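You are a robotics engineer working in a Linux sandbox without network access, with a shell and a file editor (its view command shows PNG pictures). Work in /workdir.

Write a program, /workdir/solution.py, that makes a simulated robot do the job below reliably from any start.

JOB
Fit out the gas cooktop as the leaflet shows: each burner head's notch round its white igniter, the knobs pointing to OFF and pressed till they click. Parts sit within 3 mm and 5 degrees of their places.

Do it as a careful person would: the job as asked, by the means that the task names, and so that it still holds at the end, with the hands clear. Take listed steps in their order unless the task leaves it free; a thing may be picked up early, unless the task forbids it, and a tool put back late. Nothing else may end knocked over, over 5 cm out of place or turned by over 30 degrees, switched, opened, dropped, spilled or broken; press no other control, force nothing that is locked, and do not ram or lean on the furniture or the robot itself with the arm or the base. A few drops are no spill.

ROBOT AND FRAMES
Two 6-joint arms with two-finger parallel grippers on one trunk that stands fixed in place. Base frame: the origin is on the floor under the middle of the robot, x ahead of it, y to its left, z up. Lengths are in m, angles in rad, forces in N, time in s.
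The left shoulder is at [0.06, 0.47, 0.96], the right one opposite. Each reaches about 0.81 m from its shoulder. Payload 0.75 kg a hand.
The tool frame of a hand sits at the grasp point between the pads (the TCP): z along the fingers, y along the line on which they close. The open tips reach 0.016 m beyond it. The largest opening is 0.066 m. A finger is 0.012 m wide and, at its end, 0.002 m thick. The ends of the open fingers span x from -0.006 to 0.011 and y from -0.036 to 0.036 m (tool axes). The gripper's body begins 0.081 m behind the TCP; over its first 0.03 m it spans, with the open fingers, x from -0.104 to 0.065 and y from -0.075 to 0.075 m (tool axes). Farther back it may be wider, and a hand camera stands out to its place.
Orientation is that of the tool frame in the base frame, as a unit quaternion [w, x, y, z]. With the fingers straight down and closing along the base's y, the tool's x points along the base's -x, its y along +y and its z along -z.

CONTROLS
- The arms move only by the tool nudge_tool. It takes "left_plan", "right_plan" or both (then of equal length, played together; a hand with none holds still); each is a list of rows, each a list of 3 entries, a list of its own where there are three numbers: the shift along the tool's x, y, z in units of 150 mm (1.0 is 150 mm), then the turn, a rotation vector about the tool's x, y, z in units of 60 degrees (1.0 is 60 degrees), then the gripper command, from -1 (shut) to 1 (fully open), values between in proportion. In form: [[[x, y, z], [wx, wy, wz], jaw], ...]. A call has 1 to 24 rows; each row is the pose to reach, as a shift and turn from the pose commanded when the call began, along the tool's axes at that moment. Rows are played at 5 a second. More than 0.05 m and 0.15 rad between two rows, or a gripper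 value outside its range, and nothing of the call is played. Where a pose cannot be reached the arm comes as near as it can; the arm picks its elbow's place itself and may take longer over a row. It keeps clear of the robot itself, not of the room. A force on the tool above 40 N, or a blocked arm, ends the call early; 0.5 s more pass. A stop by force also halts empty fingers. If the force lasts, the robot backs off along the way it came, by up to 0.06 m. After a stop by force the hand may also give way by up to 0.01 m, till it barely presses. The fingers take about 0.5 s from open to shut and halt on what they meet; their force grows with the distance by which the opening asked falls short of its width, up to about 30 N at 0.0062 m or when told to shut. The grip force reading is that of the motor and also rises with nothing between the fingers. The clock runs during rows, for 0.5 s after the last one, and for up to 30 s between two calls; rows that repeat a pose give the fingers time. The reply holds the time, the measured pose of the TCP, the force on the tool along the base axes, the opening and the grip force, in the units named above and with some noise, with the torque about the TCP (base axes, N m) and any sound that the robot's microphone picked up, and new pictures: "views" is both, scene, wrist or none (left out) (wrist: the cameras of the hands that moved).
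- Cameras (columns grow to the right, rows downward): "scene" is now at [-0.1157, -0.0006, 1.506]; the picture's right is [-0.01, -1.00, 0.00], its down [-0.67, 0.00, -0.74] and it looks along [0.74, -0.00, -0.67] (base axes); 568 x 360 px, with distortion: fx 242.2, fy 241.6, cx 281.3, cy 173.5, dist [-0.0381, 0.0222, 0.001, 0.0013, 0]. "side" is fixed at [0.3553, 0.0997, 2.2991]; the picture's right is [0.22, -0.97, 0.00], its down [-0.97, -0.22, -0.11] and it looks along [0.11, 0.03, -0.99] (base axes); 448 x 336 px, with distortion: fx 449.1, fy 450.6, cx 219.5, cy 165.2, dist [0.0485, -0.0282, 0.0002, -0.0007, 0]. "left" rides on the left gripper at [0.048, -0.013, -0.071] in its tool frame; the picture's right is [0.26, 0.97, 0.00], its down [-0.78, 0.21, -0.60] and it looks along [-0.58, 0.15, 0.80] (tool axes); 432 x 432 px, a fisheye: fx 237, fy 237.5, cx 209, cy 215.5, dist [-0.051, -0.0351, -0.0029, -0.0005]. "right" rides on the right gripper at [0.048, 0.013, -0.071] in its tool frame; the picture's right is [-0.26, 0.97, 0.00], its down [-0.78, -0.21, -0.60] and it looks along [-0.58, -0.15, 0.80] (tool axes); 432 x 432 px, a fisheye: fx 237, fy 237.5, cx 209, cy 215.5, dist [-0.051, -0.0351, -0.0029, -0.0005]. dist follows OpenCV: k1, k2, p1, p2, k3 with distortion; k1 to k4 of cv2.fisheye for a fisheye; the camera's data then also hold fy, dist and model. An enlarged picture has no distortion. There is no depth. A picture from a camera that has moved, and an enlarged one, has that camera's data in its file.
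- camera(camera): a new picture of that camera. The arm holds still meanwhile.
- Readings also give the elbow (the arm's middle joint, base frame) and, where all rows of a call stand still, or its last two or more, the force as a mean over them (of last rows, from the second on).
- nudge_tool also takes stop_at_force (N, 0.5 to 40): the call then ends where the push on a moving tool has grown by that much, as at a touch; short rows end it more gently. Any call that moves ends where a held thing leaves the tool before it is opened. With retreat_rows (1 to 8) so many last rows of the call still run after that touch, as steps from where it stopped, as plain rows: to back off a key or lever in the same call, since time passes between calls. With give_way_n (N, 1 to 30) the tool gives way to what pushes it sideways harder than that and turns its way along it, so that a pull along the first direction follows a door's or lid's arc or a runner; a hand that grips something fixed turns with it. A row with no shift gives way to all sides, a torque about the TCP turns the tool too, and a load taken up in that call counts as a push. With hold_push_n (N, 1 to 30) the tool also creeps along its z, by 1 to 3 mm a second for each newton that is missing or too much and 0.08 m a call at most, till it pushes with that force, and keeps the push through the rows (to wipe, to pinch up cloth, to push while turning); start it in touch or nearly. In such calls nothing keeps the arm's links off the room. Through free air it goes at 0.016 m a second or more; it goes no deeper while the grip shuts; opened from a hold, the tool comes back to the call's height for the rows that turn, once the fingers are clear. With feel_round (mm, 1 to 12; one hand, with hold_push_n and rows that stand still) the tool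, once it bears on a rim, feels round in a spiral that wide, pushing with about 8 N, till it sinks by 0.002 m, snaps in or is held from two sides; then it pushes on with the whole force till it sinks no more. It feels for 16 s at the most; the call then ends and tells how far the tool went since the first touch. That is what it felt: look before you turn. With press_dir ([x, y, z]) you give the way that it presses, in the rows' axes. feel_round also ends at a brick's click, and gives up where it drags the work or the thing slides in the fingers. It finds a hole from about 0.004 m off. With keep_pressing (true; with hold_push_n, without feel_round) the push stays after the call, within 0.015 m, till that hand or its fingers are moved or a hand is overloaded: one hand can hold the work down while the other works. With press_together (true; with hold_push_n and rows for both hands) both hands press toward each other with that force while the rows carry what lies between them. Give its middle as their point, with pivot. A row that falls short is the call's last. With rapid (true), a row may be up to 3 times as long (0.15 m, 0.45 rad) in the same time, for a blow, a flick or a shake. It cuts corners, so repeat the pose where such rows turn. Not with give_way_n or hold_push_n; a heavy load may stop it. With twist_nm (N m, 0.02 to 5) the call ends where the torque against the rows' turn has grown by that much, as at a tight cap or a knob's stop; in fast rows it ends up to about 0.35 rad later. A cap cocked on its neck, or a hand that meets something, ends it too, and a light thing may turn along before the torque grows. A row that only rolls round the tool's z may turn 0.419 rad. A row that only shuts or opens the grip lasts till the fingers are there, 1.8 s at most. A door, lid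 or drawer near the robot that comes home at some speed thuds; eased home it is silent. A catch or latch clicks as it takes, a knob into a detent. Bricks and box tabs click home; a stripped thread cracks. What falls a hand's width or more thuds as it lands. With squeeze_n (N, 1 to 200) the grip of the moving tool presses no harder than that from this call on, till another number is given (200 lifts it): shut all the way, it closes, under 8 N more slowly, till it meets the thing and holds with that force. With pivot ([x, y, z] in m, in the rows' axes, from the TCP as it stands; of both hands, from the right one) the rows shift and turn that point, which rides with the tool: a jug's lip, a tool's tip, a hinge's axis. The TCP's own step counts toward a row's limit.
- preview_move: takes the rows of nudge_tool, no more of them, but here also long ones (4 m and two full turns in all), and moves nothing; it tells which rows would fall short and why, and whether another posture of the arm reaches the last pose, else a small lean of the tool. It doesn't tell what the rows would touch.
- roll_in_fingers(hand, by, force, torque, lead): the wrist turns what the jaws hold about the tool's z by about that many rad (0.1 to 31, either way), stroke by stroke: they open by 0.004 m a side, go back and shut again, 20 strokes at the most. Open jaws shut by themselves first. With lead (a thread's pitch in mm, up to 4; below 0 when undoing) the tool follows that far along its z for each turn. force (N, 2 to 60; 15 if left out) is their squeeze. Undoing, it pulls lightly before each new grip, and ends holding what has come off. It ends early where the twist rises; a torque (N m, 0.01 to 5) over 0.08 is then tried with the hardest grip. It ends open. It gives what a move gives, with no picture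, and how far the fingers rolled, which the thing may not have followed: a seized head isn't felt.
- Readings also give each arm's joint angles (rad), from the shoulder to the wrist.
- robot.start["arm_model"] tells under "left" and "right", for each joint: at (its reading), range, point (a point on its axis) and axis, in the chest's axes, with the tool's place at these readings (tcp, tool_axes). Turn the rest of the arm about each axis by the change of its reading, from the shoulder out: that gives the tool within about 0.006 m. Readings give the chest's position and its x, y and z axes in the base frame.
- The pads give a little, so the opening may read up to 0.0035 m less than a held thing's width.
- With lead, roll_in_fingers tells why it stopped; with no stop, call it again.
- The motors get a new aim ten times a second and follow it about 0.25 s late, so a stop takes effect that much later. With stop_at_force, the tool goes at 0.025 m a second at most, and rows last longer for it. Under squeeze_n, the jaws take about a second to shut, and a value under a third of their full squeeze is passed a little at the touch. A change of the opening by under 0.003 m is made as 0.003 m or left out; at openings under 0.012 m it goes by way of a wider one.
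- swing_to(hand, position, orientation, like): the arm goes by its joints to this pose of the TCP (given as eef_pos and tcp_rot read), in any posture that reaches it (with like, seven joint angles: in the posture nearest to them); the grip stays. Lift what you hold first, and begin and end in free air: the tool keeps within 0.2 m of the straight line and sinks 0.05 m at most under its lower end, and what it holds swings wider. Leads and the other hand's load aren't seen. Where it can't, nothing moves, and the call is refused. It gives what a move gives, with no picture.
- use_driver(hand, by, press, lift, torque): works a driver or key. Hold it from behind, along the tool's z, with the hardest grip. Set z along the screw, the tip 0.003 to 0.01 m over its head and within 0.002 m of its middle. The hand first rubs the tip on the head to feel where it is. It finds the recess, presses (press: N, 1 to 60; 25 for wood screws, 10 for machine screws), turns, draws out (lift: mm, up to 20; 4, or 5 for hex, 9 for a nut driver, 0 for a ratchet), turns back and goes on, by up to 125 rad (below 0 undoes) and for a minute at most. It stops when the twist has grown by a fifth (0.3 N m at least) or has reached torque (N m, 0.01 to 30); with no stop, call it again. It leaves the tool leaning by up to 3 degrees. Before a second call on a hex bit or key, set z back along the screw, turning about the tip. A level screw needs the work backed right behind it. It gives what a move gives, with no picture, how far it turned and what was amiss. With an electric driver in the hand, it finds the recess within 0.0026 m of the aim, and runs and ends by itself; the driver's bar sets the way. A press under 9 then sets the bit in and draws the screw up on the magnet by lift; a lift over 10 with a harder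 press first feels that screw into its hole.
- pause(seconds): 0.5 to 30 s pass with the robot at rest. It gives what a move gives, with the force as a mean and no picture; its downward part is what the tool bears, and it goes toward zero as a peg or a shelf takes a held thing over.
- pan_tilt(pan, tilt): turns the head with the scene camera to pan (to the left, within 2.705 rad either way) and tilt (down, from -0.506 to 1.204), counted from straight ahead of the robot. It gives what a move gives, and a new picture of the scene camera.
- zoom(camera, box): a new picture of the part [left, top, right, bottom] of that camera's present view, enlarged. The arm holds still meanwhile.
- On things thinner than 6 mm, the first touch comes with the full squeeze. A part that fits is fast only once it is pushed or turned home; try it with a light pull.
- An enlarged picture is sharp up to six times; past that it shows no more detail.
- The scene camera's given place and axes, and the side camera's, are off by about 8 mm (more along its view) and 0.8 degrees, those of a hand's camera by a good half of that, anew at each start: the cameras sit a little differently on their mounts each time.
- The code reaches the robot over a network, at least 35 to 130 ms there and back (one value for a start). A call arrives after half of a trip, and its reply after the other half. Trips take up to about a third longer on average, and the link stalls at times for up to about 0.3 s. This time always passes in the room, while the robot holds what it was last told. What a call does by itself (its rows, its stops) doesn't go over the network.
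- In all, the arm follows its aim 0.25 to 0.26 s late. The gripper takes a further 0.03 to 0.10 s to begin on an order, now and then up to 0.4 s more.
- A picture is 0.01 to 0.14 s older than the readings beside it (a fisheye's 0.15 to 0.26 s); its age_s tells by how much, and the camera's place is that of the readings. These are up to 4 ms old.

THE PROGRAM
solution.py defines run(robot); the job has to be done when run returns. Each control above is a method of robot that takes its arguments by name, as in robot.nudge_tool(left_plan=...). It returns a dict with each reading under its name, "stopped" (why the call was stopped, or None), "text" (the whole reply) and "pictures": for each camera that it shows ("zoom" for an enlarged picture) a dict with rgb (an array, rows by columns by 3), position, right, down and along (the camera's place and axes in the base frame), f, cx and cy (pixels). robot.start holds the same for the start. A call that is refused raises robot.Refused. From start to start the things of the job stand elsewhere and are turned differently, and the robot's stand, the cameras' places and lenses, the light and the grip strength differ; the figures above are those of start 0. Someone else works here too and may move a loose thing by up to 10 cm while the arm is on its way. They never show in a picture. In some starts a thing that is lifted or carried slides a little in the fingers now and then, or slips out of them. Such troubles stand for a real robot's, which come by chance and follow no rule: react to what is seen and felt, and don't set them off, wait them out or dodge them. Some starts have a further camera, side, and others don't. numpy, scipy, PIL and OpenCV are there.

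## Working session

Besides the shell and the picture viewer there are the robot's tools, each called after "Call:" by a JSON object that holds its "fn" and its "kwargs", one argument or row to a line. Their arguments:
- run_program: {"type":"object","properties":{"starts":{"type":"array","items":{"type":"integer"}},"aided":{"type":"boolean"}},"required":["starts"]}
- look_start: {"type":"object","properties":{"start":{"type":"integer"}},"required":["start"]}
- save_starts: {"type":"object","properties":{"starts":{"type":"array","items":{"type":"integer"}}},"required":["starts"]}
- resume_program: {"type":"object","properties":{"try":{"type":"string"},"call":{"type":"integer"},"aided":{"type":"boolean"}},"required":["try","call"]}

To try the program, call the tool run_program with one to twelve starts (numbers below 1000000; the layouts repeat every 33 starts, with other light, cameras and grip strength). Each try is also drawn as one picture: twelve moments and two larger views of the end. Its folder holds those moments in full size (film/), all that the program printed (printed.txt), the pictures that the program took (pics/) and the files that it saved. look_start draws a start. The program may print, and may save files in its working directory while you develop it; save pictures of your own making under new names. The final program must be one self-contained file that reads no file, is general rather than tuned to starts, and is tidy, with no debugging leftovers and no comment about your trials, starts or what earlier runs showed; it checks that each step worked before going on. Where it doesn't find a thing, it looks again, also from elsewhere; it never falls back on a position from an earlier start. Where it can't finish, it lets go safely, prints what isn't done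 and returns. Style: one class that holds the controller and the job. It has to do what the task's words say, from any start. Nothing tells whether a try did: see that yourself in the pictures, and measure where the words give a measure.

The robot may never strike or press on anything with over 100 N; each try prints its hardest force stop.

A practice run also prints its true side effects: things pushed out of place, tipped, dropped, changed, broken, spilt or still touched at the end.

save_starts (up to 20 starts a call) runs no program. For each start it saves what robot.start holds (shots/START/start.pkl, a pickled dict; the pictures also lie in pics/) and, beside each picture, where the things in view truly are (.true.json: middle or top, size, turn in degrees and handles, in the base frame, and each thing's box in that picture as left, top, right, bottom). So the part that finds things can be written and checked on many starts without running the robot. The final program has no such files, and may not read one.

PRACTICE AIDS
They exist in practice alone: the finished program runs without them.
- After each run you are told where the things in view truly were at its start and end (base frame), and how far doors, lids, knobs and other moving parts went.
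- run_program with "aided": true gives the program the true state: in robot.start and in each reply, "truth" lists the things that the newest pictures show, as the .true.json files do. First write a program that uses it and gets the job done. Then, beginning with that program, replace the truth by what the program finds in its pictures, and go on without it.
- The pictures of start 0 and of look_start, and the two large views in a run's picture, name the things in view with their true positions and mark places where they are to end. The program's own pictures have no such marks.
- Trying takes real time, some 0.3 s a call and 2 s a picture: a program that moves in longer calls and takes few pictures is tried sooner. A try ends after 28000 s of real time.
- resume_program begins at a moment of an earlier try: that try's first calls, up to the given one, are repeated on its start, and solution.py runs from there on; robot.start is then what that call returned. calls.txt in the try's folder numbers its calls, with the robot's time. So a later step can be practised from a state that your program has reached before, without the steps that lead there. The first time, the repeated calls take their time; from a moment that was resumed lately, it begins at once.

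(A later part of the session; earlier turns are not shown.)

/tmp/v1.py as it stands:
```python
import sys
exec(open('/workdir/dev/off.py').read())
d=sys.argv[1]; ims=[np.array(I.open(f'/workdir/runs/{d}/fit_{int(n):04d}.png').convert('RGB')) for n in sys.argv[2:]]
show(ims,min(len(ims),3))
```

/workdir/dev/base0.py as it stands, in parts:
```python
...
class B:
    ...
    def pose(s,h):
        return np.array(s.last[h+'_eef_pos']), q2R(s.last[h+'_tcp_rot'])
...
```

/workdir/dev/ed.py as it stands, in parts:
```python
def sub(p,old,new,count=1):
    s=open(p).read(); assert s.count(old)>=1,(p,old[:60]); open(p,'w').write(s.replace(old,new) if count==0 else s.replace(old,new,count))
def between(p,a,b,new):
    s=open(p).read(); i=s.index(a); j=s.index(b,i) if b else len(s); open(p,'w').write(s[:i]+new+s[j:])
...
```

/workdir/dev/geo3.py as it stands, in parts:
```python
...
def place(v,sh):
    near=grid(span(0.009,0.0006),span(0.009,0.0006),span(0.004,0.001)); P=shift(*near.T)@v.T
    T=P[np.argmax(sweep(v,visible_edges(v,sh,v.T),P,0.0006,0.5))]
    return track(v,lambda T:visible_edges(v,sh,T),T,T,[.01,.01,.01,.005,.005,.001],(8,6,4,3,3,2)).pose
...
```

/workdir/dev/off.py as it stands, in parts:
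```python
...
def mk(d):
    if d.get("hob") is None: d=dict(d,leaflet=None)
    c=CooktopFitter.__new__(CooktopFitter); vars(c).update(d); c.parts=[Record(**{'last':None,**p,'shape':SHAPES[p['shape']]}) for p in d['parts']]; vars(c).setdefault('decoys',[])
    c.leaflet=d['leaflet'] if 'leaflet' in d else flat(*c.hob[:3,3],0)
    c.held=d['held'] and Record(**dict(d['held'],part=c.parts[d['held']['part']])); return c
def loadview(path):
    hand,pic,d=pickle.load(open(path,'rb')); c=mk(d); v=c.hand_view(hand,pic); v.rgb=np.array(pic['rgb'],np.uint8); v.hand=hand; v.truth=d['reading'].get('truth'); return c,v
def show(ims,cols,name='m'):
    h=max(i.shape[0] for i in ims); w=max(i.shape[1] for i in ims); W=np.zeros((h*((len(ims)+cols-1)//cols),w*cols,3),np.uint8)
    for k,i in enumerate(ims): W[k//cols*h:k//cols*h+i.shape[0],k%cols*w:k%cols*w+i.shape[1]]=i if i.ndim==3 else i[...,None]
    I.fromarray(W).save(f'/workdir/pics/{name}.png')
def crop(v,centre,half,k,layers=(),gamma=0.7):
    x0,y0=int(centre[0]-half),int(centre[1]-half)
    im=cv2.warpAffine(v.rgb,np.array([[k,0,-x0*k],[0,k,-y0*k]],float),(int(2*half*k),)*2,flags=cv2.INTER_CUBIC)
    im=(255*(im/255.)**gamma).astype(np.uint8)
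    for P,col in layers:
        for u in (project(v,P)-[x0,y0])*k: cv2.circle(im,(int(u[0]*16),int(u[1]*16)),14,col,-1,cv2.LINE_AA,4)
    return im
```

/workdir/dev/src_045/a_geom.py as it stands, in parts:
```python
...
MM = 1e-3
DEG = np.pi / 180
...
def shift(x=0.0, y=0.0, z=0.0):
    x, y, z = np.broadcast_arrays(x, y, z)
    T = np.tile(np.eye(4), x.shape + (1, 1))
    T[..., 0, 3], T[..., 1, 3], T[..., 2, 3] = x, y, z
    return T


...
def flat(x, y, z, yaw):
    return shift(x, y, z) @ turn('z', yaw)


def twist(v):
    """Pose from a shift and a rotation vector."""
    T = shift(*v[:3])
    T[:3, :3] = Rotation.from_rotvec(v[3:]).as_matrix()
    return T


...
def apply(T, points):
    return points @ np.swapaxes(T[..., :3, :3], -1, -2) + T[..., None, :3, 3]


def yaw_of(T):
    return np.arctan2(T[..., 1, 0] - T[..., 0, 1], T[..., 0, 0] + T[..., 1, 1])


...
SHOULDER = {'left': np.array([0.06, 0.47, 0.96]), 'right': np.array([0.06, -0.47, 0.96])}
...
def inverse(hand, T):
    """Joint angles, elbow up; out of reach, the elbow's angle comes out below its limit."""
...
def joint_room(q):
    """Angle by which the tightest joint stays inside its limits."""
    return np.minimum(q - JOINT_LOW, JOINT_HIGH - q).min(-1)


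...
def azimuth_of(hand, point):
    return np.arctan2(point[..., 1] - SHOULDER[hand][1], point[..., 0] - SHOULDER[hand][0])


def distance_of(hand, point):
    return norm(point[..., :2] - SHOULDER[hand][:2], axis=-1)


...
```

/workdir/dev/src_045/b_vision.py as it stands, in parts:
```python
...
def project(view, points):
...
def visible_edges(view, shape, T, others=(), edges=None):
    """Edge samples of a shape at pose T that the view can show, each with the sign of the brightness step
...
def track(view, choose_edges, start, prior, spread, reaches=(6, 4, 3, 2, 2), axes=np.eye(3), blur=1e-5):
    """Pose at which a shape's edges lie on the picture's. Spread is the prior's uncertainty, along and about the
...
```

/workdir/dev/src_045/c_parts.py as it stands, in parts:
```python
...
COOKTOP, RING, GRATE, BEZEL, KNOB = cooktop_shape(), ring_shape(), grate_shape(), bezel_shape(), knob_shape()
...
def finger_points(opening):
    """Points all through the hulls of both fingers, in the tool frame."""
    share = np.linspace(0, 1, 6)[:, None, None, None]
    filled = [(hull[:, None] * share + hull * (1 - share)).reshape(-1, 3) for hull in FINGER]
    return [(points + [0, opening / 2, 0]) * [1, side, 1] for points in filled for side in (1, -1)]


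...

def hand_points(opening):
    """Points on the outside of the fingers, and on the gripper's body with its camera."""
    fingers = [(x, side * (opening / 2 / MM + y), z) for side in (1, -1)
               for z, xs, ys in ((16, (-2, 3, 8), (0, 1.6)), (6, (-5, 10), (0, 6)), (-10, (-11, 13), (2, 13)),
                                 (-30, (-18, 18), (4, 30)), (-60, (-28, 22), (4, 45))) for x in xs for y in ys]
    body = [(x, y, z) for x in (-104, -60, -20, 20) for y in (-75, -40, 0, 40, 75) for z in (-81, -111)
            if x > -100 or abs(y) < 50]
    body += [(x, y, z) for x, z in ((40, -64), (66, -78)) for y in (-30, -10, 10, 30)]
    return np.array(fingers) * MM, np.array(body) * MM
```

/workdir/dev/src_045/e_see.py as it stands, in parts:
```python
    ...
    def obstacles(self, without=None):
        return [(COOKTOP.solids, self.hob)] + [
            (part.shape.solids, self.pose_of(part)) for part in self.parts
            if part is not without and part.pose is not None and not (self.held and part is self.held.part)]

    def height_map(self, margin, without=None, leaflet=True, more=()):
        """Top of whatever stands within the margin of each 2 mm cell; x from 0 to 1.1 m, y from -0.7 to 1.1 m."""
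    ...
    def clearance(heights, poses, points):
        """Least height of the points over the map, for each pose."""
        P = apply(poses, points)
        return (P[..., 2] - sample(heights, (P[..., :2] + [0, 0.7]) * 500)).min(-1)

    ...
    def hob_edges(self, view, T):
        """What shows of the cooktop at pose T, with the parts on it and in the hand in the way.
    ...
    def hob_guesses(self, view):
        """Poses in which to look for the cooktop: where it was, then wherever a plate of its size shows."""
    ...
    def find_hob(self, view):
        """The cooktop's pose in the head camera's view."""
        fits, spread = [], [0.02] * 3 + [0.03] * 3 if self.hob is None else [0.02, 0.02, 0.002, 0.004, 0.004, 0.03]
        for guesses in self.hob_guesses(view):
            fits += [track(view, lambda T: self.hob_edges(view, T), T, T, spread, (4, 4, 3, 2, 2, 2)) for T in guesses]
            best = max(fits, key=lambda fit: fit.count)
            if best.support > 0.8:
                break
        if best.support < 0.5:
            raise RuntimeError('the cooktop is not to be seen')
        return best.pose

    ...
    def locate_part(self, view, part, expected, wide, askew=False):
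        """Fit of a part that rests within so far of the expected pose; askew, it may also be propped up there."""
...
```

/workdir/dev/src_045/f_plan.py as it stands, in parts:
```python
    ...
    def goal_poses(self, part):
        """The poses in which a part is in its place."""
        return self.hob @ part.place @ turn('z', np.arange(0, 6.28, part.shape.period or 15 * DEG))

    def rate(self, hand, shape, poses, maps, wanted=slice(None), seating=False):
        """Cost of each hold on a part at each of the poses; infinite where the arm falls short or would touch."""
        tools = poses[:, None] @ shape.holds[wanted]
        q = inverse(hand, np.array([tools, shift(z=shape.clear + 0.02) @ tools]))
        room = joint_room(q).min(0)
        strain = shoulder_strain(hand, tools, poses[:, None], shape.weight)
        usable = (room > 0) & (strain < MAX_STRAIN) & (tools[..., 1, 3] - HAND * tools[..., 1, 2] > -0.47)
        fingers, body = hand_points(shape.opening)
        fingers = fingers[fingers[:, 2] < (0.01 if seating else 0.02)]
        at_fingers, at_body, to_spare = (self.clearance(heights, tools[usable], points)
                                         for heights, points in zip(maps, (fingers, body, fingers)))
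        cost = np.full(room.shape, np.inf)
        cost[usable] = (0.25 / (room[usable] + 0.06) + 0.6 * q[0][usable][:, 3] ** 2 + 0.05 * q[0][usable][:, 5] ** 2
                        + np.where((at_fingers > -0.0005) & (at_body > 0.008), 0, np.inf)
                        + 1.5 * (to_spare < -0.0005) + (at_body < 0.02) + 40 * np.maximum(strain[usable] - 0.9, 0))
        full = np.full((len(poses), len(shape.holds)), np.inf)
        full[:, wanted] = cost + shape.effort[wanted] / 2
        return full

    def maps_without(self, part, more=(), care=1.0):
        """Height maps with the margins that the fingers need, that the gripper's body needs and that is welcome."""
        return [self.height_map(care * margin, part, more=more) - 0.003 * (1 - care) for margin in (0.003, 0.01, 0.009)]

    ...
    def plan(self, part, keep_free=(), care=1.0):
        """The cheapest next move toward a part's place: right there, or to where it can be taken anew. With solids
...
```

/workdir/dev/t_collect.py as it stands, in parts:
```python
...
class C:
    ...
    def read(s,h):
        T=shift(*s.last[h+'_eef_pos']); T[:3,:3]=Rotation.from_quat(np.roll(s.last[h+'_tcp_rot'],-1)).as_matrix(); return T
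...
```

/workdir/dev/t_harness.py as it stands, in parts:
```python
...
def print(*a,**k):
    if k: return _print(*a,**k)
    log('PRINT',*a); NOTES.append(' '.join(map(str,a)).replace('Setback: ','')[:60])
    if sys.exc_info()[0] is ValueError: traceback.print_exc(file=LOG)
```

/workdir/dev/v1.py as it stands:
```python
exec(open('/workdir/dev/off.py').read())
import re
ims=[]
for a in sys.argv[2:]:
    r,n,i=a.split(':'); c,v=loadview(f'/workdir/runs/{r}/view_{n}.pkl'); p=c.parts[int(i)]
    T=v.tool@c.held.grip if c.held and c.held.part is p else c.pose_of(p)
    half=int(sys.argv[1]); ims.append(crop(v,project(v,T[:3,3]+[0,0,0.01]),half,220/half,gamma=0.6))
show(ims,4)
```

View /workdir/pics/m.png

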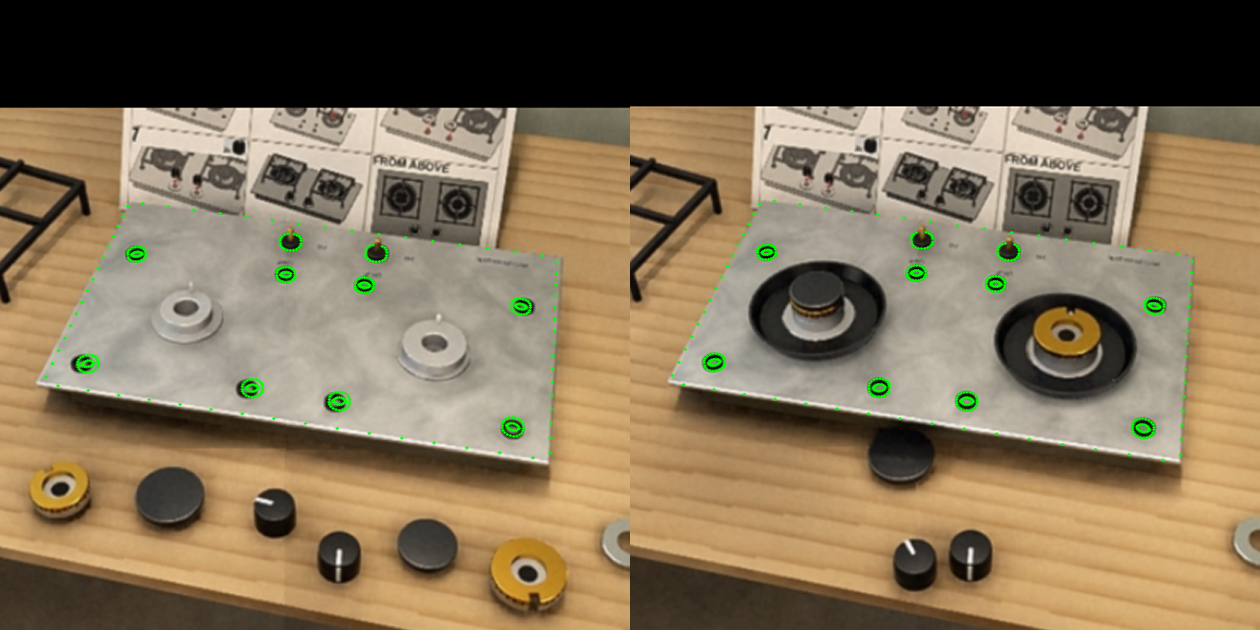

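```bash
cd /workdir; awk '/MARK 175/,/MARK 205/' runs/045_start70/log.txt | cut -c1-200 | head -40;  ls runs/045_start70 | grep -E "fit_0(18|19|2)" | tr '\n' ' '; timeout 60 python3 /tmp/v1.py 045_start70 182 184 186 195 216 248
```

```text
=== MARK 175 over t 318.8 cpu 72
178  hob [-10.9 -0.6 0.1 | -0.2 -0.0 1.1] sup 0.97 219
178  part large burner head [-1.1 0.5 0.4 | -0.0 -0.0 -0.3] sup 0.88 184
178 INSPECT large burner head ok [-1.0 0.5 0.4 | -0.0 -0.0 -0.3] TRUE (0.1 -0.5 0.0 tilt 0 yaw 0)
180  hob [0.9 0.2 0.1 | -0.1 0.0 0.1] sup 0.98 158
180  part small burner cap [0.3 -0.6 0.1 | -0.0 -0.1 0.0] sup 0.60 51
180 INSPECT small burner cap ok [-0.1 -0.7 0.1 | -0.0 -0.1 0.0] TRUE (0.7 1.5 -0.0 tilt 0 yaw 0)
=== MARK 180  t 334.3 cpu 73
PLAN 4 large burner cap left lean 17 cost 3.0 seat [420.7 205.9 738.5] [553.5  78.  808.5]
182  part large burner cap [11.6 -2.7 -0.4 | 0.1 -0.0 0.0] sup 0.45 40
=== MARK 182  t 338.3 cpu 73
PLAN 4 large burner cap left lean 17 cost 4.4 seat [432.3 203.1 738.1] [553.5  78.  808.5]
184  part large burner cap [0.4 0.2 -0.3 | 0.0 0.0 -0.0] sup 0.47 41
185    miss [ 0.8 -0.2  1.6] F [2.7, -1.4, 3.2]
186  part large burner cap [0.6 -0.1 -0.3 | 0.1 -0.0 0.0] sup 0.35 30
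PRINT Setback: the large burner cap is not where it was
193 FOUND large burner cap (array([419.1, 205.6, 738.5]), 0) [(np.float64(1.24), 419, 206, 738), (np.float64(0.67), 326, 137, 739), (np.float64(0.66), 392, -110, 739), (np.float64(0.61), 315, 530, 739
193 FOUND knob (array([328.5, 124.8, 738.5]), 0) [(np.float64(1.49), 311, 168, 739), (np.float64(1.49), 329, 125, 739), (np.float64(0.82), 740, 262, 739), (np.float64(0.78), 748, -213, 739)] TRUE [([0
193 SURVEY [-11.9 -0.8 0.0 | 0.0 0.0 -1.4] missing []
=== MARK 193 over t 347.1 cpu 77
PLAN 4 large burner cap left lean 17 cost 4.3 seat [419.1 205.6 738.5] [538.8  77.9 808.5]
196  part large burner cap [13.1 -2.5 -0.3 | 0.1 0.0 0.0] sup 0.54 40
=== MARK 196  t 356.7 cpu 77
PLAN 4 large burner cap left lean 18 cost inf seat [432.2 203.1 738.1] [538.8  77.9 808.5]
198 FOUND large burner cap (array([537.8, 300. , 821. ]), 0) [(np.float64(0.97), 538, 300, 821), (np.float64(0.95), 527, 101, 814), (np.float64(0.76), 433, 203, 739), (np.float64(0.69), 535, 115, 812)
PRINT Setback: the large burner cap is out of reach
205 SURVEY [-1.1 -0.3 0.0 | 0.0 0.0 -0.1] missing []
=== MARK 205 over t 368.3 cpu 80
fit_0180.png fit_0182.png fit_0184.png fit_0186.png fit_0196.png fit_0207.png fit_0217.png fit_0249.png fit_0259.png Traceback (most recent call last):
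  File "/tmp/v1.py", line 3, in <module>
    d=sys.argv[1]; ims=[np.array(I.open(f'/workdir/runs/{d}/fit_{int(n):04d}.png').convert('RGB')) for n in sys.argv[2:]]
                                 ~~~~~~^^^^^^^^^^^^^^^^^^^^^^^^^^^^^^^^^^^^^^^^^^^
    fp = builtins.open(filename, "rb")
FileNotFoundError: [Errno 2] No such file or directory: '/workdir/runs/045_start70/fit_0195.png'
```

```bash
cd /workdir; cat > /tmp/v4.py <<'E'
exec(open('/workdir/dev/off.py').read())
ims=[]
for n in (182,184,186):
    c,v=loadview(f'/workdir/runs/045_start70/view_{n}.pkl'); p=c.parts[4]; T=flat(.4325,.203,.7385,0)
    f=c.locate_part(v,p,T,0.0045); E=visible_edges(v,p.shape,f.pose,c.obstacles(p)); print(f.support,len(E))
    ims.append(crop(v,project(v,f.pose[:3,3]),105,2,[(apply(f.pose,E[:,:3]),(255,0,255))],0.6))
show(ims,3)
E
timeout 100 python3 /tmp/v4.py
```

```text
0.4648202999585177 89
0.46562379763990813 89
0.3479998619429928 88
```

View /workdir/pics/m.png

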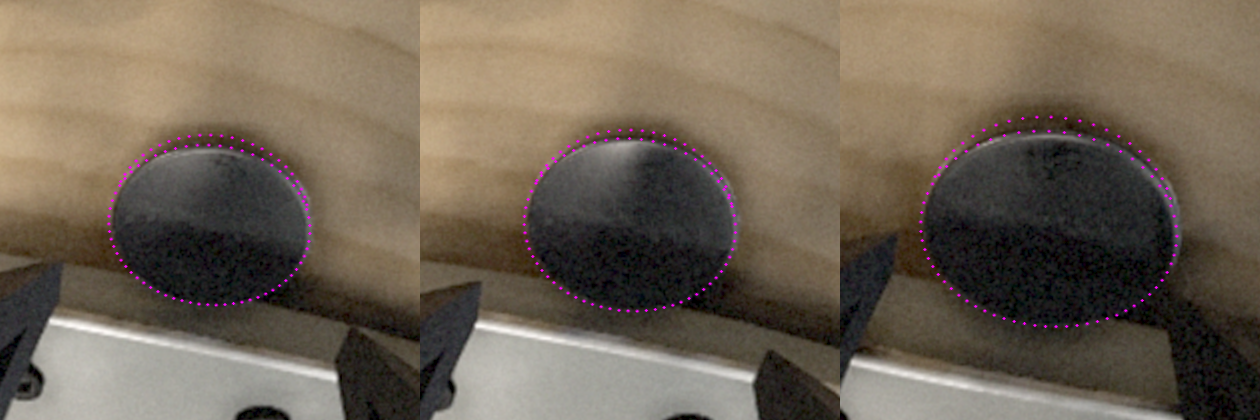

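```bash
cd /workdir; cat /tmp/w7.py; ls runs/*/scene_7.pkl | wc -l; ls runs/*/scene_7.pkl | tr '\n' ' ' | sed 's/runs\///g; s/\/scene_7.pkl//g'; cat dev/ed.py; cat dev/plan2.py
```

```text
exec(open('/workdir/dev/off.py').read())
fs=sorted(glob.glob('/workdir/runs/04[124]_*/scene_*.pkl')); out=[]
for f in fs:
    v,d=pickle.load(open(f,'rb')); c=mk(d)
    if c.hob is None: continue
    v.pose=c.scene_fix@v.pose; sp=[0.02, 0.02, 0.002, 0.004, 0.004, 0.03]; res=[]
    for k,guesses in enumerate(c.hob_guesses(v)):
        fits=[track(v, lambda T: c.hob_edges(v, T), T, T, sp, (4, 4, 3, 2, 2, 2)) for T in guesses]
        res.append(max(fits,key=lambda f:f.count))
        if res[-1].support>0.8: break
    b=max(res,key=lambda f:f.count); wrong=[r.support for r in res if norm(gap(r.pose,b.pose)[:3])>0.004 or norm(gap(r.pose,b.pose)[3:])>0.03]
    n=sum(p.fitted for p in c.parts); out.append((n,b.support))
    if b.support<0.72 or max(wrong+[0])>0.4: print(f[14:],n,'sup %.2f'%b.support,'tries',len(res),'wrong %.2f'%max(wrong+[0]),'dz %.1f tilt %.2f'%((b.pose[2,3]-c.hob[2,3])*1e3,tilt_of(b.pose)/DEG),flush=True)
print(len(out),np.percentile([o[1] for o in out],[0,5,25,50]))
54
012_start0 012_start16 012_start3 012_start5 024_start0 024_start1 024_start2 024_start3 028_start0 028_start1 028_start2 028_start3 036_start1 036_start16 036_start3 036_start4 036_start5 036_start7 037_start12 037_start16 037_start17 037_start3 037_start4 037_start7 040_start10 040_start11 040_start2 040_start6 040_start8 040_start9 041_start13 041_start14 041_start15 041_start18 041_start19 041_start49 042_start35 042_start37 042_start39 042_start43 042_start50 042_start82 044_start20 044_start21 044_start22 044_start23 044_start24 044_start25 045_start115 045_start45 045_start54 045_start58 045_start70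 045_start87 def sub(p,old,new,count=1):
    s=open(p).read(); assert s.count(old)>=1,(p,old[:60]); open(p,'w').write(s.replace(old,new) if count==0 else s.replace(old,new,count))
def between(p,a,b,new):
    s=open(p).read(); i=s.index(a); j=s.index(b,i) if b else len(s); open(p,'w').write(s[:i]+new+s[j:])
A,B,C,D,E,F,G,H=['/workdir/src/'+n+'.py' for n in 'a_geom b_vision c_parts d_move e_see f_plan g_handle h_job'.split()]
exec(open('/workdir/dev/plan1.py').read().split("if __name__")[0])
class Sim(CooktopFitter):
    def carry_out(c,b):
        p=b.part; name=b.action.__name__
        if np.isinf(b.cost): c.txt+=' X'; b.target=c.goal_poses(p)[0]; name='seat'
        else: c.txt+=' %s%s%.0f/%.0f'%(p.shape.name.split()[-1][0] if name!='seat' or 1 else '',b.hand[0].upper(),lean(b.hold),b.cost%30)+dict(seat='',put_down='^>' if b.target[2,3]>0.76 else '>',pass_over='P',slide='D')[name]
        c.held=None; p.pose=b.target
        if name=='pass_over': c.txt+='(%.0f %.0f)'%tuple(b.target[:2,3]*1e3); c.held=Record(part=p,hand='right',grip=inv(b.hold)); c.T=b.target@b.hold
        if name=='seat': p.fitted=True; p.pose=inv(c.hob)@b.target
    def tool(c,h): return c.T
    def park(c,h): pass
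    def travel(c,h,T,o=None): c.T=T
    def hand_view(c,h): pass
    def locate_hob(c,v): pass
    def settle(c,h,T,*a): c.T=T
    def shut_on(c,*a): pass
    def relax(c,*a): pass
    surveyed=True
    def start_over(c): pass
    def review(c): pass
    def glide(c,h,way,step=0):
        if step==0.003 and c.next_part():
            way=way*(1-0.005/norm(way)); c.hob=c.slid(apply(c.T,np.array([[0.003,0,0.011]]))[0],way); c.txt+=' TOW%.0f(L%.0f)'%(norm(way)*1e3,lean(c.T))
        elif step==0.003:
            d=way/norm(way); way=way-0.027*d; p=apply(c.T,np.array([[0,0,0.016]]))[0]+0.025*d; c.hob=c.slid(p,way); c.txt+=' PUSH%.0f room %.2f -> %s'%(norm(way)*1e3,joint_room(inverse(h,shift(z=-0.08)@c.T)),(gap(c.hob,c.hob_home)[[0,1,5]]*[1e3,1e3,57]).round())
for s in map(int,sys.argv[1:]):
    c=world(s); c.__class__=Sim; c.hob_home=c.hob; c.txt=''; t0=time.time()
    try:
        for k in range(40):
            if not c.advance(): break
    except RuntimeError as e: c.txt+=' SETBACK '+str(e)
    print(s,c.txt,'%.0fs'%(time.time()-t0),flush=True)
```

```bash
cd /workdir; mkdir -p /tmp/old && cp src/*.py /tmp/old/; cat > /tmp/w9.py <<'E'
exec(open('/workdir/dev/off.py').read())
fs=sorted(glob.glob('/workdir/runs/04*/scene_7.pkl'))[::-1][int(sys.argv[1])::2]
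rng=np.random.default_rng(int(sys.argv[1])); sp=[0.02]*3+[0.03]*3
for f in fs:
    v,d=pickle.load(open(f,'rb')); c=mk(d); raw=v.pose.copy(); txt=f[14:-12]
    for k in range(3):
        v.pose=raw@twist(np.r_[rng.normal(0,1,3)*[.005,.005,.01],rng.normal(0,0.7*DEG,3)]) if k else raw
        A=[];B=[];C=[]
        for gi,g in enumerate(c.hob_guesses(v)):
            tr=lambda T,r: track(v,lambda T:c.hob_edges(v,T),T,T,sp,r)
            A+=[tr(T,(4,4,3,2,2,2)) for T in g]
            B+=[tr(T,(8,8,6,6,4,3,2,2)) for T in g]
            a=max(A,key=lambda f:f.count); b=max(B,key=lambda f:f.count)
            cc=tr(a.pose,(8,8,6,6,4,3,2,2))
            if max(a.support,b.support,cc.support)>0.8: break
        txt+='  | %d: %.2f %.2f %.2f'%(gi,a.support,b.support,cc.support)
    print(txt,flush=True)
E
(timeout 400 python3 /tmp/w9.py 0 > /tmp/w9_0.txt 2>&1 &); timeout 400 python3 /tmp/w9.py 1 > /tmp/w9_1.txt 2>&1; sleep 5; cat /tmp/w9_0.txt /tmp/w9_1.txt
```

```text
045_start87  | 0: 0.97 0.97 0.97  | 0: 0.97 0.97 0.97  | 0: 0.97 0.97 0.97
045_start58  | 0: 0.96 0.96 0.96  | 0: 0.96 0.96 0.96  | 0: 0.96 0.96 0.96
045_start45  | 0: 0.96 0.96 0.96  | 0: 0.97 0.96 0.96  | 0: 0.97 0.97 0.96
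044_start25  | 0: 0.96 0.96 0.96  | 0: 0.96 0.96 0.96  | 0: 0.96 0.96 0.96
044_start23  | 0: 0.97 0.97 0.97  | 0: 0.62 0.97 0.97  | 0: 0.97 0.97 0.97
044_start21  | 0: 0.98 0.98 0.98  | 0: 0.98 0.98 0.98  | 0: 0.49 0.98 0.98
042_start82  | 0: 0.98 0.98 0.98  | 0: 0.98 0.98 0.98  | 0: 0.98 0.98 0.98
042_start43  | 0: 0.97 0.97 0.97  | 0: 0.97 0.97 0.97  | 0: 0.97 0.97 0.97
042_start37  | 0: 0.97 0.97 0.96  | 0: 0.97 0.97 0.97  | 0: 0.96 0.96 0.97
041_start49  | 0: 0.99 0.99 0.99  | 0: 0.97 0.99 0.99  | 0: 0.99 0.99 0.99
041_start18  | 0: 0.97 0.97 0.97  | 0: 0.97 0.97 0.97  | 0: 0.97 0.97 0.97
041_start14  | 0: 0.99 0.99 0.99  | 0: 0.66 0.99 0.99  | 0: 0.99 0.99 0.99
040_start9  | 0: 0.99 0.99 0.99  | 0: 0.99 0.99 0.99  | 0: 0.99 0.99 0.99
040_start6  | 0: 0.99 0.99 0.99  | 0: 0.99 0.99 0.99  | 0: 0.99 0.99 0.99
040_start11  | 0: 0.99 0.99 1.00  | 0: 1.00 1.00 1.00  | 0: 0.98 0.99 1.00
045_start70  | 0: 0.53 0.97 0.97  | 0: 0.97 0.97 0.96  | 0: 0.54 0.97 0.97
045_start54  | 0: 0.98 0.98 0.98  | 0: 0.98 0.98 0.98  | 0: 0.98 0.98 0.98
045_start115  | 0: 0.96 0.96 0.96  | 0: 0.96 0.96 0.96  | 0: 0.48 0.96 0.96
044_start24  | 0: 0.96 0.96 0.96  | 0: 0.96 0.96 0.96  | 0: 0.96 0.96 0.96
044_start22  | 0: 0.98 0.98 0.98  | 0: 0.98 0.98 0.98  | 0: 0.98 0.98 0.98
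044_start20  | 0: 0.98 0.98 0.98  | 0: 0.98 0.98 0.98  | 0: 0.98 0.98 0.98
042_start50  | 0: 0.98 0.98 0.98  | 0: 0.98 0.98 0.98  | 0: 0.98 0.98 0.98
042_start39  | 0: 0.99 0.99 0.99  | 0: 0.99 0.99 0.99  | 0: 0.99 0.99 0.99
042_start35  | 0: 0.99 0.99 0.99  | 0: 0.99 0.99 0.99  | 0: 0.99 0.99 0.99
041_start19  | 0: 0.96 0.96 0.96  | 0: 0.96 0.96 0.96  | 0: 0.96 0.96 0.96
041_start15  | 0: 0.99 0.99 0.99  | 0: 0.66 0.99 0.99  | 0: 0.99 0.99 0.99
041_start13  | 0: 0.97 0.97 0.97  | 0: 0.97 0.97 0.97  | 0: 0.65 0.97 0.97
040_start8  | 0: 0.99 0.99 0.99  | 0: 0.99 0.99 0.99  | 0: 0.99 0.99 0.99
040_start2  | 0: 0.99 0.99 0.99  | 0: 0.99 0.99 0.99  | 0: 0.99 0.99 0.99
040_start10  | 0: 0.97 0.96 0.97  | 0: 0.96 0.97 0.97  | 0: 0.97 0.97 0.97
```

```bash
cd /workdir; (timeout 280 python3 dev/plan2.py 4 16 0 7 12 > /tmp/plan_a.txt 2>&1); cat /tmp/plan_a.txt; cat > /tmp/e1.py <<'E'
exec(open('/workdir/dev/ed.py').read())
between(C,'def hand_points(opening):','    body = [(x, y, z) for x in (-104','''def hand_points(opening, width=None):
    """Points on the outside of the fingers as they shut down to a width, and on the gripper's body with its camera."""
    fingers = []
    for z, back, front, inner, outer in ((16, -2, 8, 0, 1.6), (6, -5, 10, 0, 6), (-2, -8, 11.5, 1, 9.5),
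                                         (-10, -11, 13, 2, 13), (-17, -13, 15, 3, 17), (-24, -16, 16, 3, 21),
                                         (-30, -18, 18, 4, 30), (-40, -21, 21, 4, 35), (-50, -25, 21, 4, 40),
                                         (-60, -28, 22, 4, 45)):
        inner, outer = inner + (width if width and z < 0 else opening) / 2 / MM, outer + opening / 2 / MM
        rim = [(x, y) for x in (back, front) for y in np.linspace(inner, outer, int((outer - inner) / 10) + 2)]
        fingers += [(x, side * y, z) for x, y in rim + [((back + front) / 2, outer)] for side in (1, -1)]
''')
sub(F,'fingers, body = hand_points(shape.opening)','fingers, body = hand_points(shape.opening, shape.width)')
sub(E,'''        fits, spread = [], [0.02] * 3 + [0.03] * 3 if self.hob is None else [0.02, 0.02, 0.002, 0.004, 0.004, 0.03]
        for guesses in self.hob_guesses(view):
            fits += [track(view, lambda T: self.hob_edges(view, T), T, T, spread, (4, 4, 3, 2, 2, 2)) for T in guesses]
''','''        fits, spread, reaches = [], [0.02, 0.02, 0.002, 0.004, 0.004, 0.03], (4, 4, 3, 2, 2, 2)
        if self.hob is None:
            spread, reaches = [0.02] * 3 + [0.03] * 3, (8, 8, 6, 6, 4, 3, 2, 2)
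        for guesses in self.hob_guesses(view):
            fits += [track(view, lambda T: self.hob_edges(view, T), T, T, spread, reaches) for T in guesses]
''')
E
python3 /tmp/e1.py; (timeout 280 python3 dev/plan2.py 4 16 0 7 12 > /tmp/plan_b.txt 2>&1); cat /tmp/plan_b.txt
```

```text
4  rL27/2 rR27/3 hL0/2 hR0/7> hL17/3 cL9/1 cL17/3 2s
16  rL27/2 rR27/2 cL0/13> 5s
0  rL27/2 rR27/3 hL9/4 hL30/6 cL9/2 cL30/5 gL24/4 1s
7  rL27/2 rR27/6^> rL27/2 hL9/3 hL30/6 cL9/2 cL30/5 gL17/5D gL35/3 2s
12  rL27/2 rR27/6^> rL27/2 hL9/3 hL30/6 cL9/2 cL30/5 gL30/7D gL30/4 2s
4  rL27/2 rR27/3 hL0/2 hR0/7> hL17/3 cL9/1 cL17/3 2s
16  rL27/2 rR27/2 cL0/13> 5s
0  rL27/2 rR27/3 hL9/4 hL30/7 cL9/2 cL30/5 gL24/4 1s
7  rL27/2 rR27/6^> rL27/2 hL9/3 hL30/6 cL9/2 cL30/5 gL17/5D gL35/3 2s
12  rL27/2 rR27/6^> rL27/2 hL9/3 hL30/7 cL9/2 cL30/5 gL30/7D gL30/4 2s
```

```bash
cd /workdir; sed -i 's/    def start_over(c): pass/    def start_over(c): c.surveyed=True/' dev/plan2.py; sed -i 's/for k in range(40)/for k in range(60)/' dev/plan2.py; cat /tmp/plan_before.txt; (timeout 280 python3 dev/plan2.py 0 1 2 3 5 6 7 8 9 10 > /tmp/plan_a.txt 2>&1 &); (timeout 280 python3 dev/plan2.py 4 16 11 12 13 14 15 17 18 19 > /tmp/plan_b.txt 2>&1); sleep 3; cat /tmp/plan_a.txt /tmp/plan_b.txt
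```

```text
0  rL27/2 rR27/3 hL9/4 hL30/6 cL9/2 cL30/5 gL24/4
4  rL27/2 rR27/3 hL0/2 hR0/7> hL17/3 cL9/1 cL17/3
7  rL27/2 rR27/6^> rL27/2 hL9/3 hL30/6 cL9/2 cL30/5 gL17/5D gL35/3
12  rL27/2 rR27/6^> rL27/2 hL9/3 hL30/6 cL9/2 cL30/5 gL30/7D gL30/4
16  rL27/2 rR27/2 cL0/13>
0  rL27/2 rR27/3 hL9/4 hL30/7 cL9/2 cL30/5 gL24/4 TOW36(L9) 0s
1  rL27/2 rR27/6^> rL27/2 hL9/2 hL24/4 cL9/2 cL24/4 gL30/4 TOW12(L0) 1s
2  rL27/2 rR27/6 hL0/1 hL17/3 cL0/2 cL24/4 gL40/4 gR45/26P(460 -20) gL45/4 bL0/1 bL9/2 kL0/1 kL0/1 1s
3  rL27/2 rR27/2 hL17/2 hL35/8 cL17/2 cL35/6 gL40/8 TOW54(L9) 1s
5  rL27/2 hL0/4> TOW72(L17) 2s
6  rL27/2 rL27/3 hL0/1 hL9/3 cL0/2 cL9/2 gL40/3 gR17/28D gR45/26P(460 0) gL35/3 bL0/1 bL0/2 kL0/1 kL9/3 1s
7  rL27/2 rR27/6^> rL27/2 hL9/3 hL30/6 cL9/2 cL30/5 gL17/5D gL35/3 TOW24(L9) 1s
8  rL27/2 rR27/5 hL0/2 hL18/5 cL9/2 cL24/3 gL40/3 gR45/29P(460 0) gL45/5 bL0/2 bL17/3 kL0/1 kL0/1 1s
9  rL27/2 rL27/4 hL0/2 hL9/2 cL0/2 cL17/3 gL30/4 gR50/30P(460 20) gL35/3 bL9/2 bL17/3 kL0/1 kL0/1 1s
10  rL27/2 rR27/3 hL9/3 hL30/7 cL9/2 cL30/5 gL35/4 kL0/5> TOW30(L9) 2s
4  rL27/2 rR27/3 hL0/2 hR0/7> hL17/3 cL9/1 cL17/3 TOW48(L35) 2s
16  rL27/2 rR27/2 cL0/13> TOW42(L45) 2s
11  rL27/2 rR27/3 hL9/4 TOW15(L9) 0s
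12  rL27/2 rR27/6^> rL27/2 hL9/3 hL30/7 cL9/2 cL30/5 gL30/7D gL30/4 TOW33(L9) 1s
13  rL27/2 rR27/3 hL9/3 hL30/6 cL9/2 cR9/9> cL30/5 gL17/5D gL40/3 kL0/5> TOW39(L9) 4s
14  rL27/2 rR27/6^> rL27/2 hL17/4 hL35/6 cL9/2 cL35/6 gL30/4 kL0/5> TOW48(L9) 3s
15  rL27/2 rR27/5^> rL27/2 hL9/2 hL30/5 cL9/2 cL24/4 gL30/4 TOW18(L9) 1s
17  rL27/2 hL24/8> cL0/7> TOW66(L17) 3s
18  rL27/2 rR27/3 hR0/6> hL17/2 TOW36(L9) 1s
19  rL27/2 rR27/6^> rL27/2 hL9/4 hL35/8 cL9/2 cL35/6 gL30/3 kL0/5> TOW57(L9) 2s
```

```bash
cd /workdir; sed -i 's/    def review(c): pass/    def review(c): c.reviewed=True/' dev/plan2.py; (timeout 280 python3 dev/plan2.py 0 1 3 5 7 10 17 > /tmp/plan_a.txt 2>&1 &); (timeout 280 python3 dev/plan2.py 4 16 11 12 13 14 15 18 19 > /tmp/plan_b.txt 2>&1); sleep 3; cat /tmp/plan_a.txt /tmp/plan_b.txt | cut -c1-260
```

```text
0  rL27/2 rR27/3 hL9/4 hL30/7 cL9/2 cL30/5 gL24/4 TOW36(L9) gR45/28P(460 0) gL45/4 bL0/1 bR9/6^> bL9/2 kL9/2 kL0/1 3s
1  rL27/2 rR27/6^> rL27/2 hL9/2 hL24/4 cL9/2 cL24/4 gL30/4 TOW12(L0) gR30/29D gR45/27P(480 0) gL45/4 bL0/1 bL35/6 kL0/1 kL0/1 2s
3  rL27/2 rR27/2 hL17/2 hL35/8 cL17/2 cL35/6 gL40/8 TOW54(L9) gR17/28D gR45/26P(460 0) gL40/4 bL0/1 bL24/4 kL0/1 kL0/1 PUSH70 room 0.11 -> [-4.  1.  4.] 2s
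5  rL27/2 hL0/4> TOW72(L17) rR27/3 hR9/7^> hL24/3 hL40/9 cL17/3 cR45/9 gL30/3 kL0/5> kL9/5> TOW48(L9) gR17/29D gR45/27P(460 0) gL40/3 bL0/1 bR9/5^> bL9/1 kL0/1 kL0/1 PUSH130 room 0.10 -> [-13.  11.   5.] 10s
7  rL27/2 rR27/6^> rL27/2 hL9/3 hL30/6 cL9/2 cL30/5 gL17/5D gL35/3 TOW24(L9) gR17/29D gR45/27P(480 0) gL45/5 bL9/2 bR17/6> bL9/1 kL0/1 kL30/5 4s
10  rL27/2 rR27/3 hL9/3 hL30/7 cL9/2 cL30/5 gL35/4 kL0/5> TOW30(L9) gR30/0D gR45/27P(460 0) gL45/4 bL0/1 bR17/5> bL9/1 kL0/1 kL0/1 5s
17  rL27/2 hL24/8> cL0/7> TOW66(L17) rR27/2 hL17/2 hL35/8 cL17/2 cL35/6 gL40/27D gL30/3 kL9/5> TOW48(L9) gR17/29D gR45/26P(460 0) gL40/4 bL9/2 bR9/5^> bL9/2 kL0/1 kL9/2 PUSH120 room 0.11 -> [-20.  11.   4.] 11s
4  rL27/2 rR27/3 hL0/2 hR0/7> hL17/3 cL9/1 cL17/3 TOW48(L35) gL35/3 gR45/28P(460 -20) gL40/3 bL17/3 bR9/9> bL24/6 kL18/7> kL17/2 kL24/4 PUSH30 room 0.06 -> [-28.  11.   5.] 5s
16  rL27/2 rR27/2 cL0/13> TOW42(L45) hL9/2 TOW27(L35) hR40/7 cL9/3 cL35/6 bL0/8> kL18/13> kL0/8> TOW42(L24) TOW39(L30) gL30/6D gL40/3 gR17/28D gR45/26P(460 0) gL40/3 bL9/2 bR0/13> bL35/9 kL0/2 kL24/5 PUSH130 room 0.06 -> [-36.  59.  -3.] PUSH30 room 0.24 -> [-
11  rL27/2 rR27/3 hL9/4 TOW15(L9) hL35/8 cL9/2 cL35/6 gL40/4 TOW54(L9) gR17/29D gR45/27P(460 0) gL45/4 bL0/1 bR0/5> bL9/2 kL0/1 kL18/7> kL0/1 PUSH60 room 0.08 -> [-13.   8.  -0.] 7s
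12  rL27/2 rR27/6^> rL27/2 hL9/3 hL30/7 cL9/2 cL30/5 gL30/7D gL30/4 TOW33(L9) gR50/30P(480 0) gL45/4 bL0/1 bR9/5> bL9/1 kL0/1 kL0/1 5s
13  rL27/2 rR27/3 hL9/3 hL30/6 cL9/2 cR9/9> cL30/5 gL17/5D gL40/3 kL0/5> TOW39(L9) gR17/29D gR45/27P(460 0) gL45/4 bL0/1 bR9/5> bL9/2 kL0/1 kL0/1 8s
14  rL27/2 rR27/6^> rL27/2 hL17/4 hL35/6 cL9/2 cL35/6 gL30/4 kL0/5> TOW48(L9) gR17/29D gR45/26P(460 0) gL40/4 bL0/1 bR17/6> bL9/2 kL0/1 kL0/1 6s
15  rL27/2 rR27/5^> rL27/2 hL9/2 hL30/5 cL9/2 cL24/4 gL30/4 TOW18(L9) gR17/28D gR45/26P(480 0) gL45/4 bL0/1 bR9/5> bL9/1 kL0/1 kL0/1 5s
18  rL27/2 rR27/3 hR0/6> hL17/2 TOW36(L9) hL0/10> hL35/6 cL9/2 cL35/6 gL35/6 TOW51(L9) gR45/26P(460 0) gL45/4 bL0/1 bL35/6 kL35/8> kL0/1 kL9/2 PUSH90 room 0.08 -> [-16.   1.   2.] 6s
19  rL27/2 rR27/6^> rL27/2 hL9/4 hL35/8 cL9/2 cL35/6 gL30/3 kL0/5> TOW57(L9) gR45/29P(460 0) gL45/4 bL0/1 bL35/7 kL0/1 kL0/1 PUSH50 room 0.07 -> [-13.   5.   0.] 4s
```

```bash
cd /workdir; cat > /tmp/v5.py <<'E'
exec(open('/workdir/dev/off.py').read())
for f,i in (('045_start54/state_526',8),('045_start87/state_%s',8),):
    if '%' in f:
        ns=sorted(int(g.split('_')[-1][:-4]) for g in glob.glob('/workdir/runs/045_start87/state_*.pkl')); f=f%max(n for n in ns if n<525)
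    c=mk(pickle.load(open(f'/workdir/runs/{f}.pkl','rb'))); p=c.parts[i]; shape=p.shape
    goals=c.goal_poses(p); print(f,'dist',distance_of('left',goals[0,:3,3]),'hob yaw',yaw_of(c.hob)/DEG)
    for care in (1,0.3):
        maps=c.maps_without(p,care=care); cost=c.rate('left',shape,goals[:1],maps,seating=True)[0]
        for k in np.argsort(cost)[:6]:
            T=goals[0]@shape.holds[k]; print('  care',care,'cost %.1f'%cost[k],'lean %.0f'%(np.arccos(-T[2,2])/DEG),'az %.0f'%(np.arctan2(T[1,2],T[0,2])/DEG),'room %.2f'%joint_room(inverse('left',T)),'cl %.1f'%(1e3*c.clearance(c.height_map(0,p),T,np.vstack(finger_points(0.05))[np.vstack(finger_points(0.05))[:,2]<0])))
    m=c.plan(p); print(m.action.__name__,m.cost,m.hand)
E
timeout 200 python3 /tmp/v5.py
```

```text
045_start54/state_526 dist 0.6545203401654917 hob yaw -159.2219794824832
  care 1 cost 5.8 lean 40 az -84 room 0.04 cl 12.4
  care 1 cost 6.3 lean 30 az 21 room 0.03 cl 8.2
  care 1 cost 6.4 lean 35 az -84 room 0.01 cl 13.6
  care 1 cost 7.1 lean 45 az -84 room 0.05 cl 11.1
  care 1 cost inf lean 30 az 171 room -0.22 cl 14.6
  care 1 cost inf lean 35 az 171 room -0.22 cl 13.6
  care 0.3 cost 4.3 lean 40 az -84 room 0.04 cl 12.4
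  care 0.3 cost 4.8 lean 30 az 21 room 0.03 cl 8.2
  care 0.3 cost 4.9 lean 35 az -84 room 0.01 cl 13.6
  care 0.3 cost 5.6 lean 45 az -84 room 0.05 cl 11.1
  care 0.3 cost inf lean 30 az 171 room -0.22 cl 14.6
  care 0.3 cost inf lean 35 az 171 room -0.22 cl 13.6
seat 11.747008725090495 left
045_start87/state_514 dist 0.6450915766515997 hob yaw -151.1181208406035
  care 1 cost 3.9 lean 30 az -76 room 0.12 cl 14.6
  care 1 cost 4.1 lean 35 az -76 room 0.16 cl 13.6
  care 1 cost 4.5 lean 40 az -76 room 0.18 cl 12.4
  care 1 cost 6.0 lean 45 az -76 room 0.18 cl 11.1
  care 1 cost 7.1 lean 30 az 29 room 0.01 cl 4.5
  care 1 cost inf lean 30 az 179 room -0.22 cl 14.6
  care 0.3 cost 2.4 lean 30 az -76 room 0.12 cl 14.6
  care 0.3 cost 2.6 lean 35 az -76 room 0.16 cl 13.6
  care 0.3 cost 3.0 lean 40 az -76 room 0.18 cl 12.4
  care 0.3 cost 4.3 lean 24 az -76 room 0.06 cl 15.8
  care 0.3 cost 4.5 lean 45 az -76 room 0.18 cl 11.1
  care 0.3 cost 4.7 lean 24 az 14 room 0.10 cl -2.9
seat 7.84269183831369 left
```

```bash
cd /workdir; cat > /tmp/v6.py <<'E'
exec(open('/workdir/dev/off.py').read())
c=mk(pickle.load(open(f'/workdir/runs/045_start54/state_526.pkl','rb'))); p=c.parts[8]
for q in c.parts[10:]: q.pose=None
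p.pose=None; H0=c.hob; stem0=(H0@p.place)[:3,3]; print('az',azimuth_of('left',stem0)/DEG)
for shape,p in ((BEZEL,c.parts[8]),(KNOB,c.parts[10])):
  print(shape.name)
  for rel in (-175,-165,-155,-150,-145,-140,-135,-130,-125,-115,-105):
    txt='yaw-az %d '%rel
    for d in (0.63,0.64,0.65,0.66):
        az=-30*DEG; T=flat(*(SHOULDER['left'][:2]+d*np.array([np.cos(az),np.sin(az)])),H0[2,3],az+rel*DEG); c.hob=T@shift(*-p.place[:2,3]); c.leaflet=shift(0.5)@c.leaflet
        maps=c.maps_without(p); g=c.goal_poses(p)[:1]; cost=c.rate('left',shape,g,maps,seating=True)[0]
        k=np.argmin(cost); txt+=' | n %2d c %4.1f room %5.2f'%(np.isfinite(cost).sum(),cost[k],joint_room(inverse('left',g[0]@shape.holds[k])))
    print(txt)
E
timeout 200 python3 /tmp/v6.py
```

```text
az -29.30059816455996
bezel
yaw-az -175  | n 10 c  1.2 room  0.20 | n 11 c  1.5 room  0.14 | n  9 c  2.1 room  0.07 | n  5 c  2.7 room  0.15
yaw-az -165  | n 11 c  1.3 room  0.19 | n 11 c  1.6 room  0.13 | n  9 c  2.4 room  0.06 | n  5 c  2.8 room  0.14
yaw-az -155  | n 11 c  1.4 room  0.17 | n  9 c  1.8 room  0.10 | n  6 c  2.7 room  0.16 | n  3 c  3.1 room  0.10
yaw-az -150  | n 10 c  1.5 room  0.15 | n  8 c  2.0 room  0.09 | n  6 c  2.8 room  0.14 | n  3 c  3.4 room  0.08
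yaw-az -145  | n  9 c  1.6 room  0.13 | n  7 c  2.4 room  0.06 | n  5 c  3.0 room  0.12 | n  2 c  4.0 room  0.04
yaw-az -140  | n 12 c  1.8 room  0.11 | n  6 c  2.9 room  0.15 | n  3 c  3.4 room  0.08 | n  1 c  5.1 room  0.10
yaw-az -135  | n 11 c  2.1 room  0.09 | n  9 c  3.1 room  0.11 | n  3 c  4.1 room  0.04 | n  1 c  5.8 room  0.05
yaw-az -130  | n  9 c  2.7 room  0.05 | n  7 c  3.5 room  0.07 | n  4 c  5.3 room  0.05 | n  2 c  7.5 room  0.00
yaw-az -125  | n 12 c  3.3 room  0.10 | n  6 c  3.9 room  0.13 | n  4 c  4.4 room  0.10 | n  3 c  5.2 room  0.07
yaw-az -115  | n 12 c  2.3 room  0.10 | n 10 c  2.8 room  0.08 | n  9 c  3.7 room  0.15 | n  6 c  4.1 room  0.14
yaw-az -105  | n 18 c  1.7 room  0.17 | n 15 c  2.1 room  0.11 | n 12 c  2.5 room  0.11 | n  8 c  3.0 room  0.10
knob
yaw-az -175  | n 27 c  1.2 room  0.22 | n 26 c  1.3 room  0.27 | n 21 c  1.4 room  0.23 | n 14 c  1.6 room  0.18
yaw-az -165  | n 27 c  1.2 room  0.22 | n 24 c  1.3 room  0.28 | n 21 c  1.4 room  0.23 | n 15 c  1.6 room  0.18
yaw-az -155  | n 23 c  1.2 room  0.22 | n 22 c  1.3 room  0.27 | n 17 c  1.4 room  0.22 | n 11 c  1.6 room  0.17
yaw-az -150  | n 22 c  1.2 room  0.22 | n 21 c  1.3 room  0.26 | n 16 c  1.5 room  0.21 | n 10 c  1.7 room  0.16
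yaw-az -145  | n 22 c  1.2 room  0.22 | n 18 c  1.4 room  0.25 | n 16 c  1.5 room  0.20 | n  9 c  1.8 room  0.23
yaw-az -140  | n 20 c  1.2 room  0.22 | n 17 c  1.4 room  0.16 | n 15 c  1.6 room  0.18 | n  8 c  1.8 room  0.21
yaw-az -135  | n 20 c  1.2 room  0.21 | n 17 c  1.5 room  0.15 | n 13 c  1.7 room  0.16 | n  9 c  2.0 room  0.19
yaw-az -130  | n 16 c  1.2 room  0.20 | n 15 c  1.5 room  0.14 | n 13 c  1.9 room  0.14 | n  6 c  2.1 room  0.16
yaw-az -125  | n 20 c  1.3 room  0.19 | n 16 c  1.7 room  0.12 | n  9 c  2.1 room  0.18 | n  4 c  2.4 room  0.12
yaw-az -115  | n 21 c  1.5 room  0.15 | n 15 c  2.2 room  0.15 | n 12 c  2.7 room  0.09 | n  6 c  3.6 room  0.16
yaw-az -105  | n 24 c  1.6 room  0.19 | n 19 c  1.9 room  0.13 | n 13 c  2.3 room  0.14 | n  7 c  2.8 room  0.12
```

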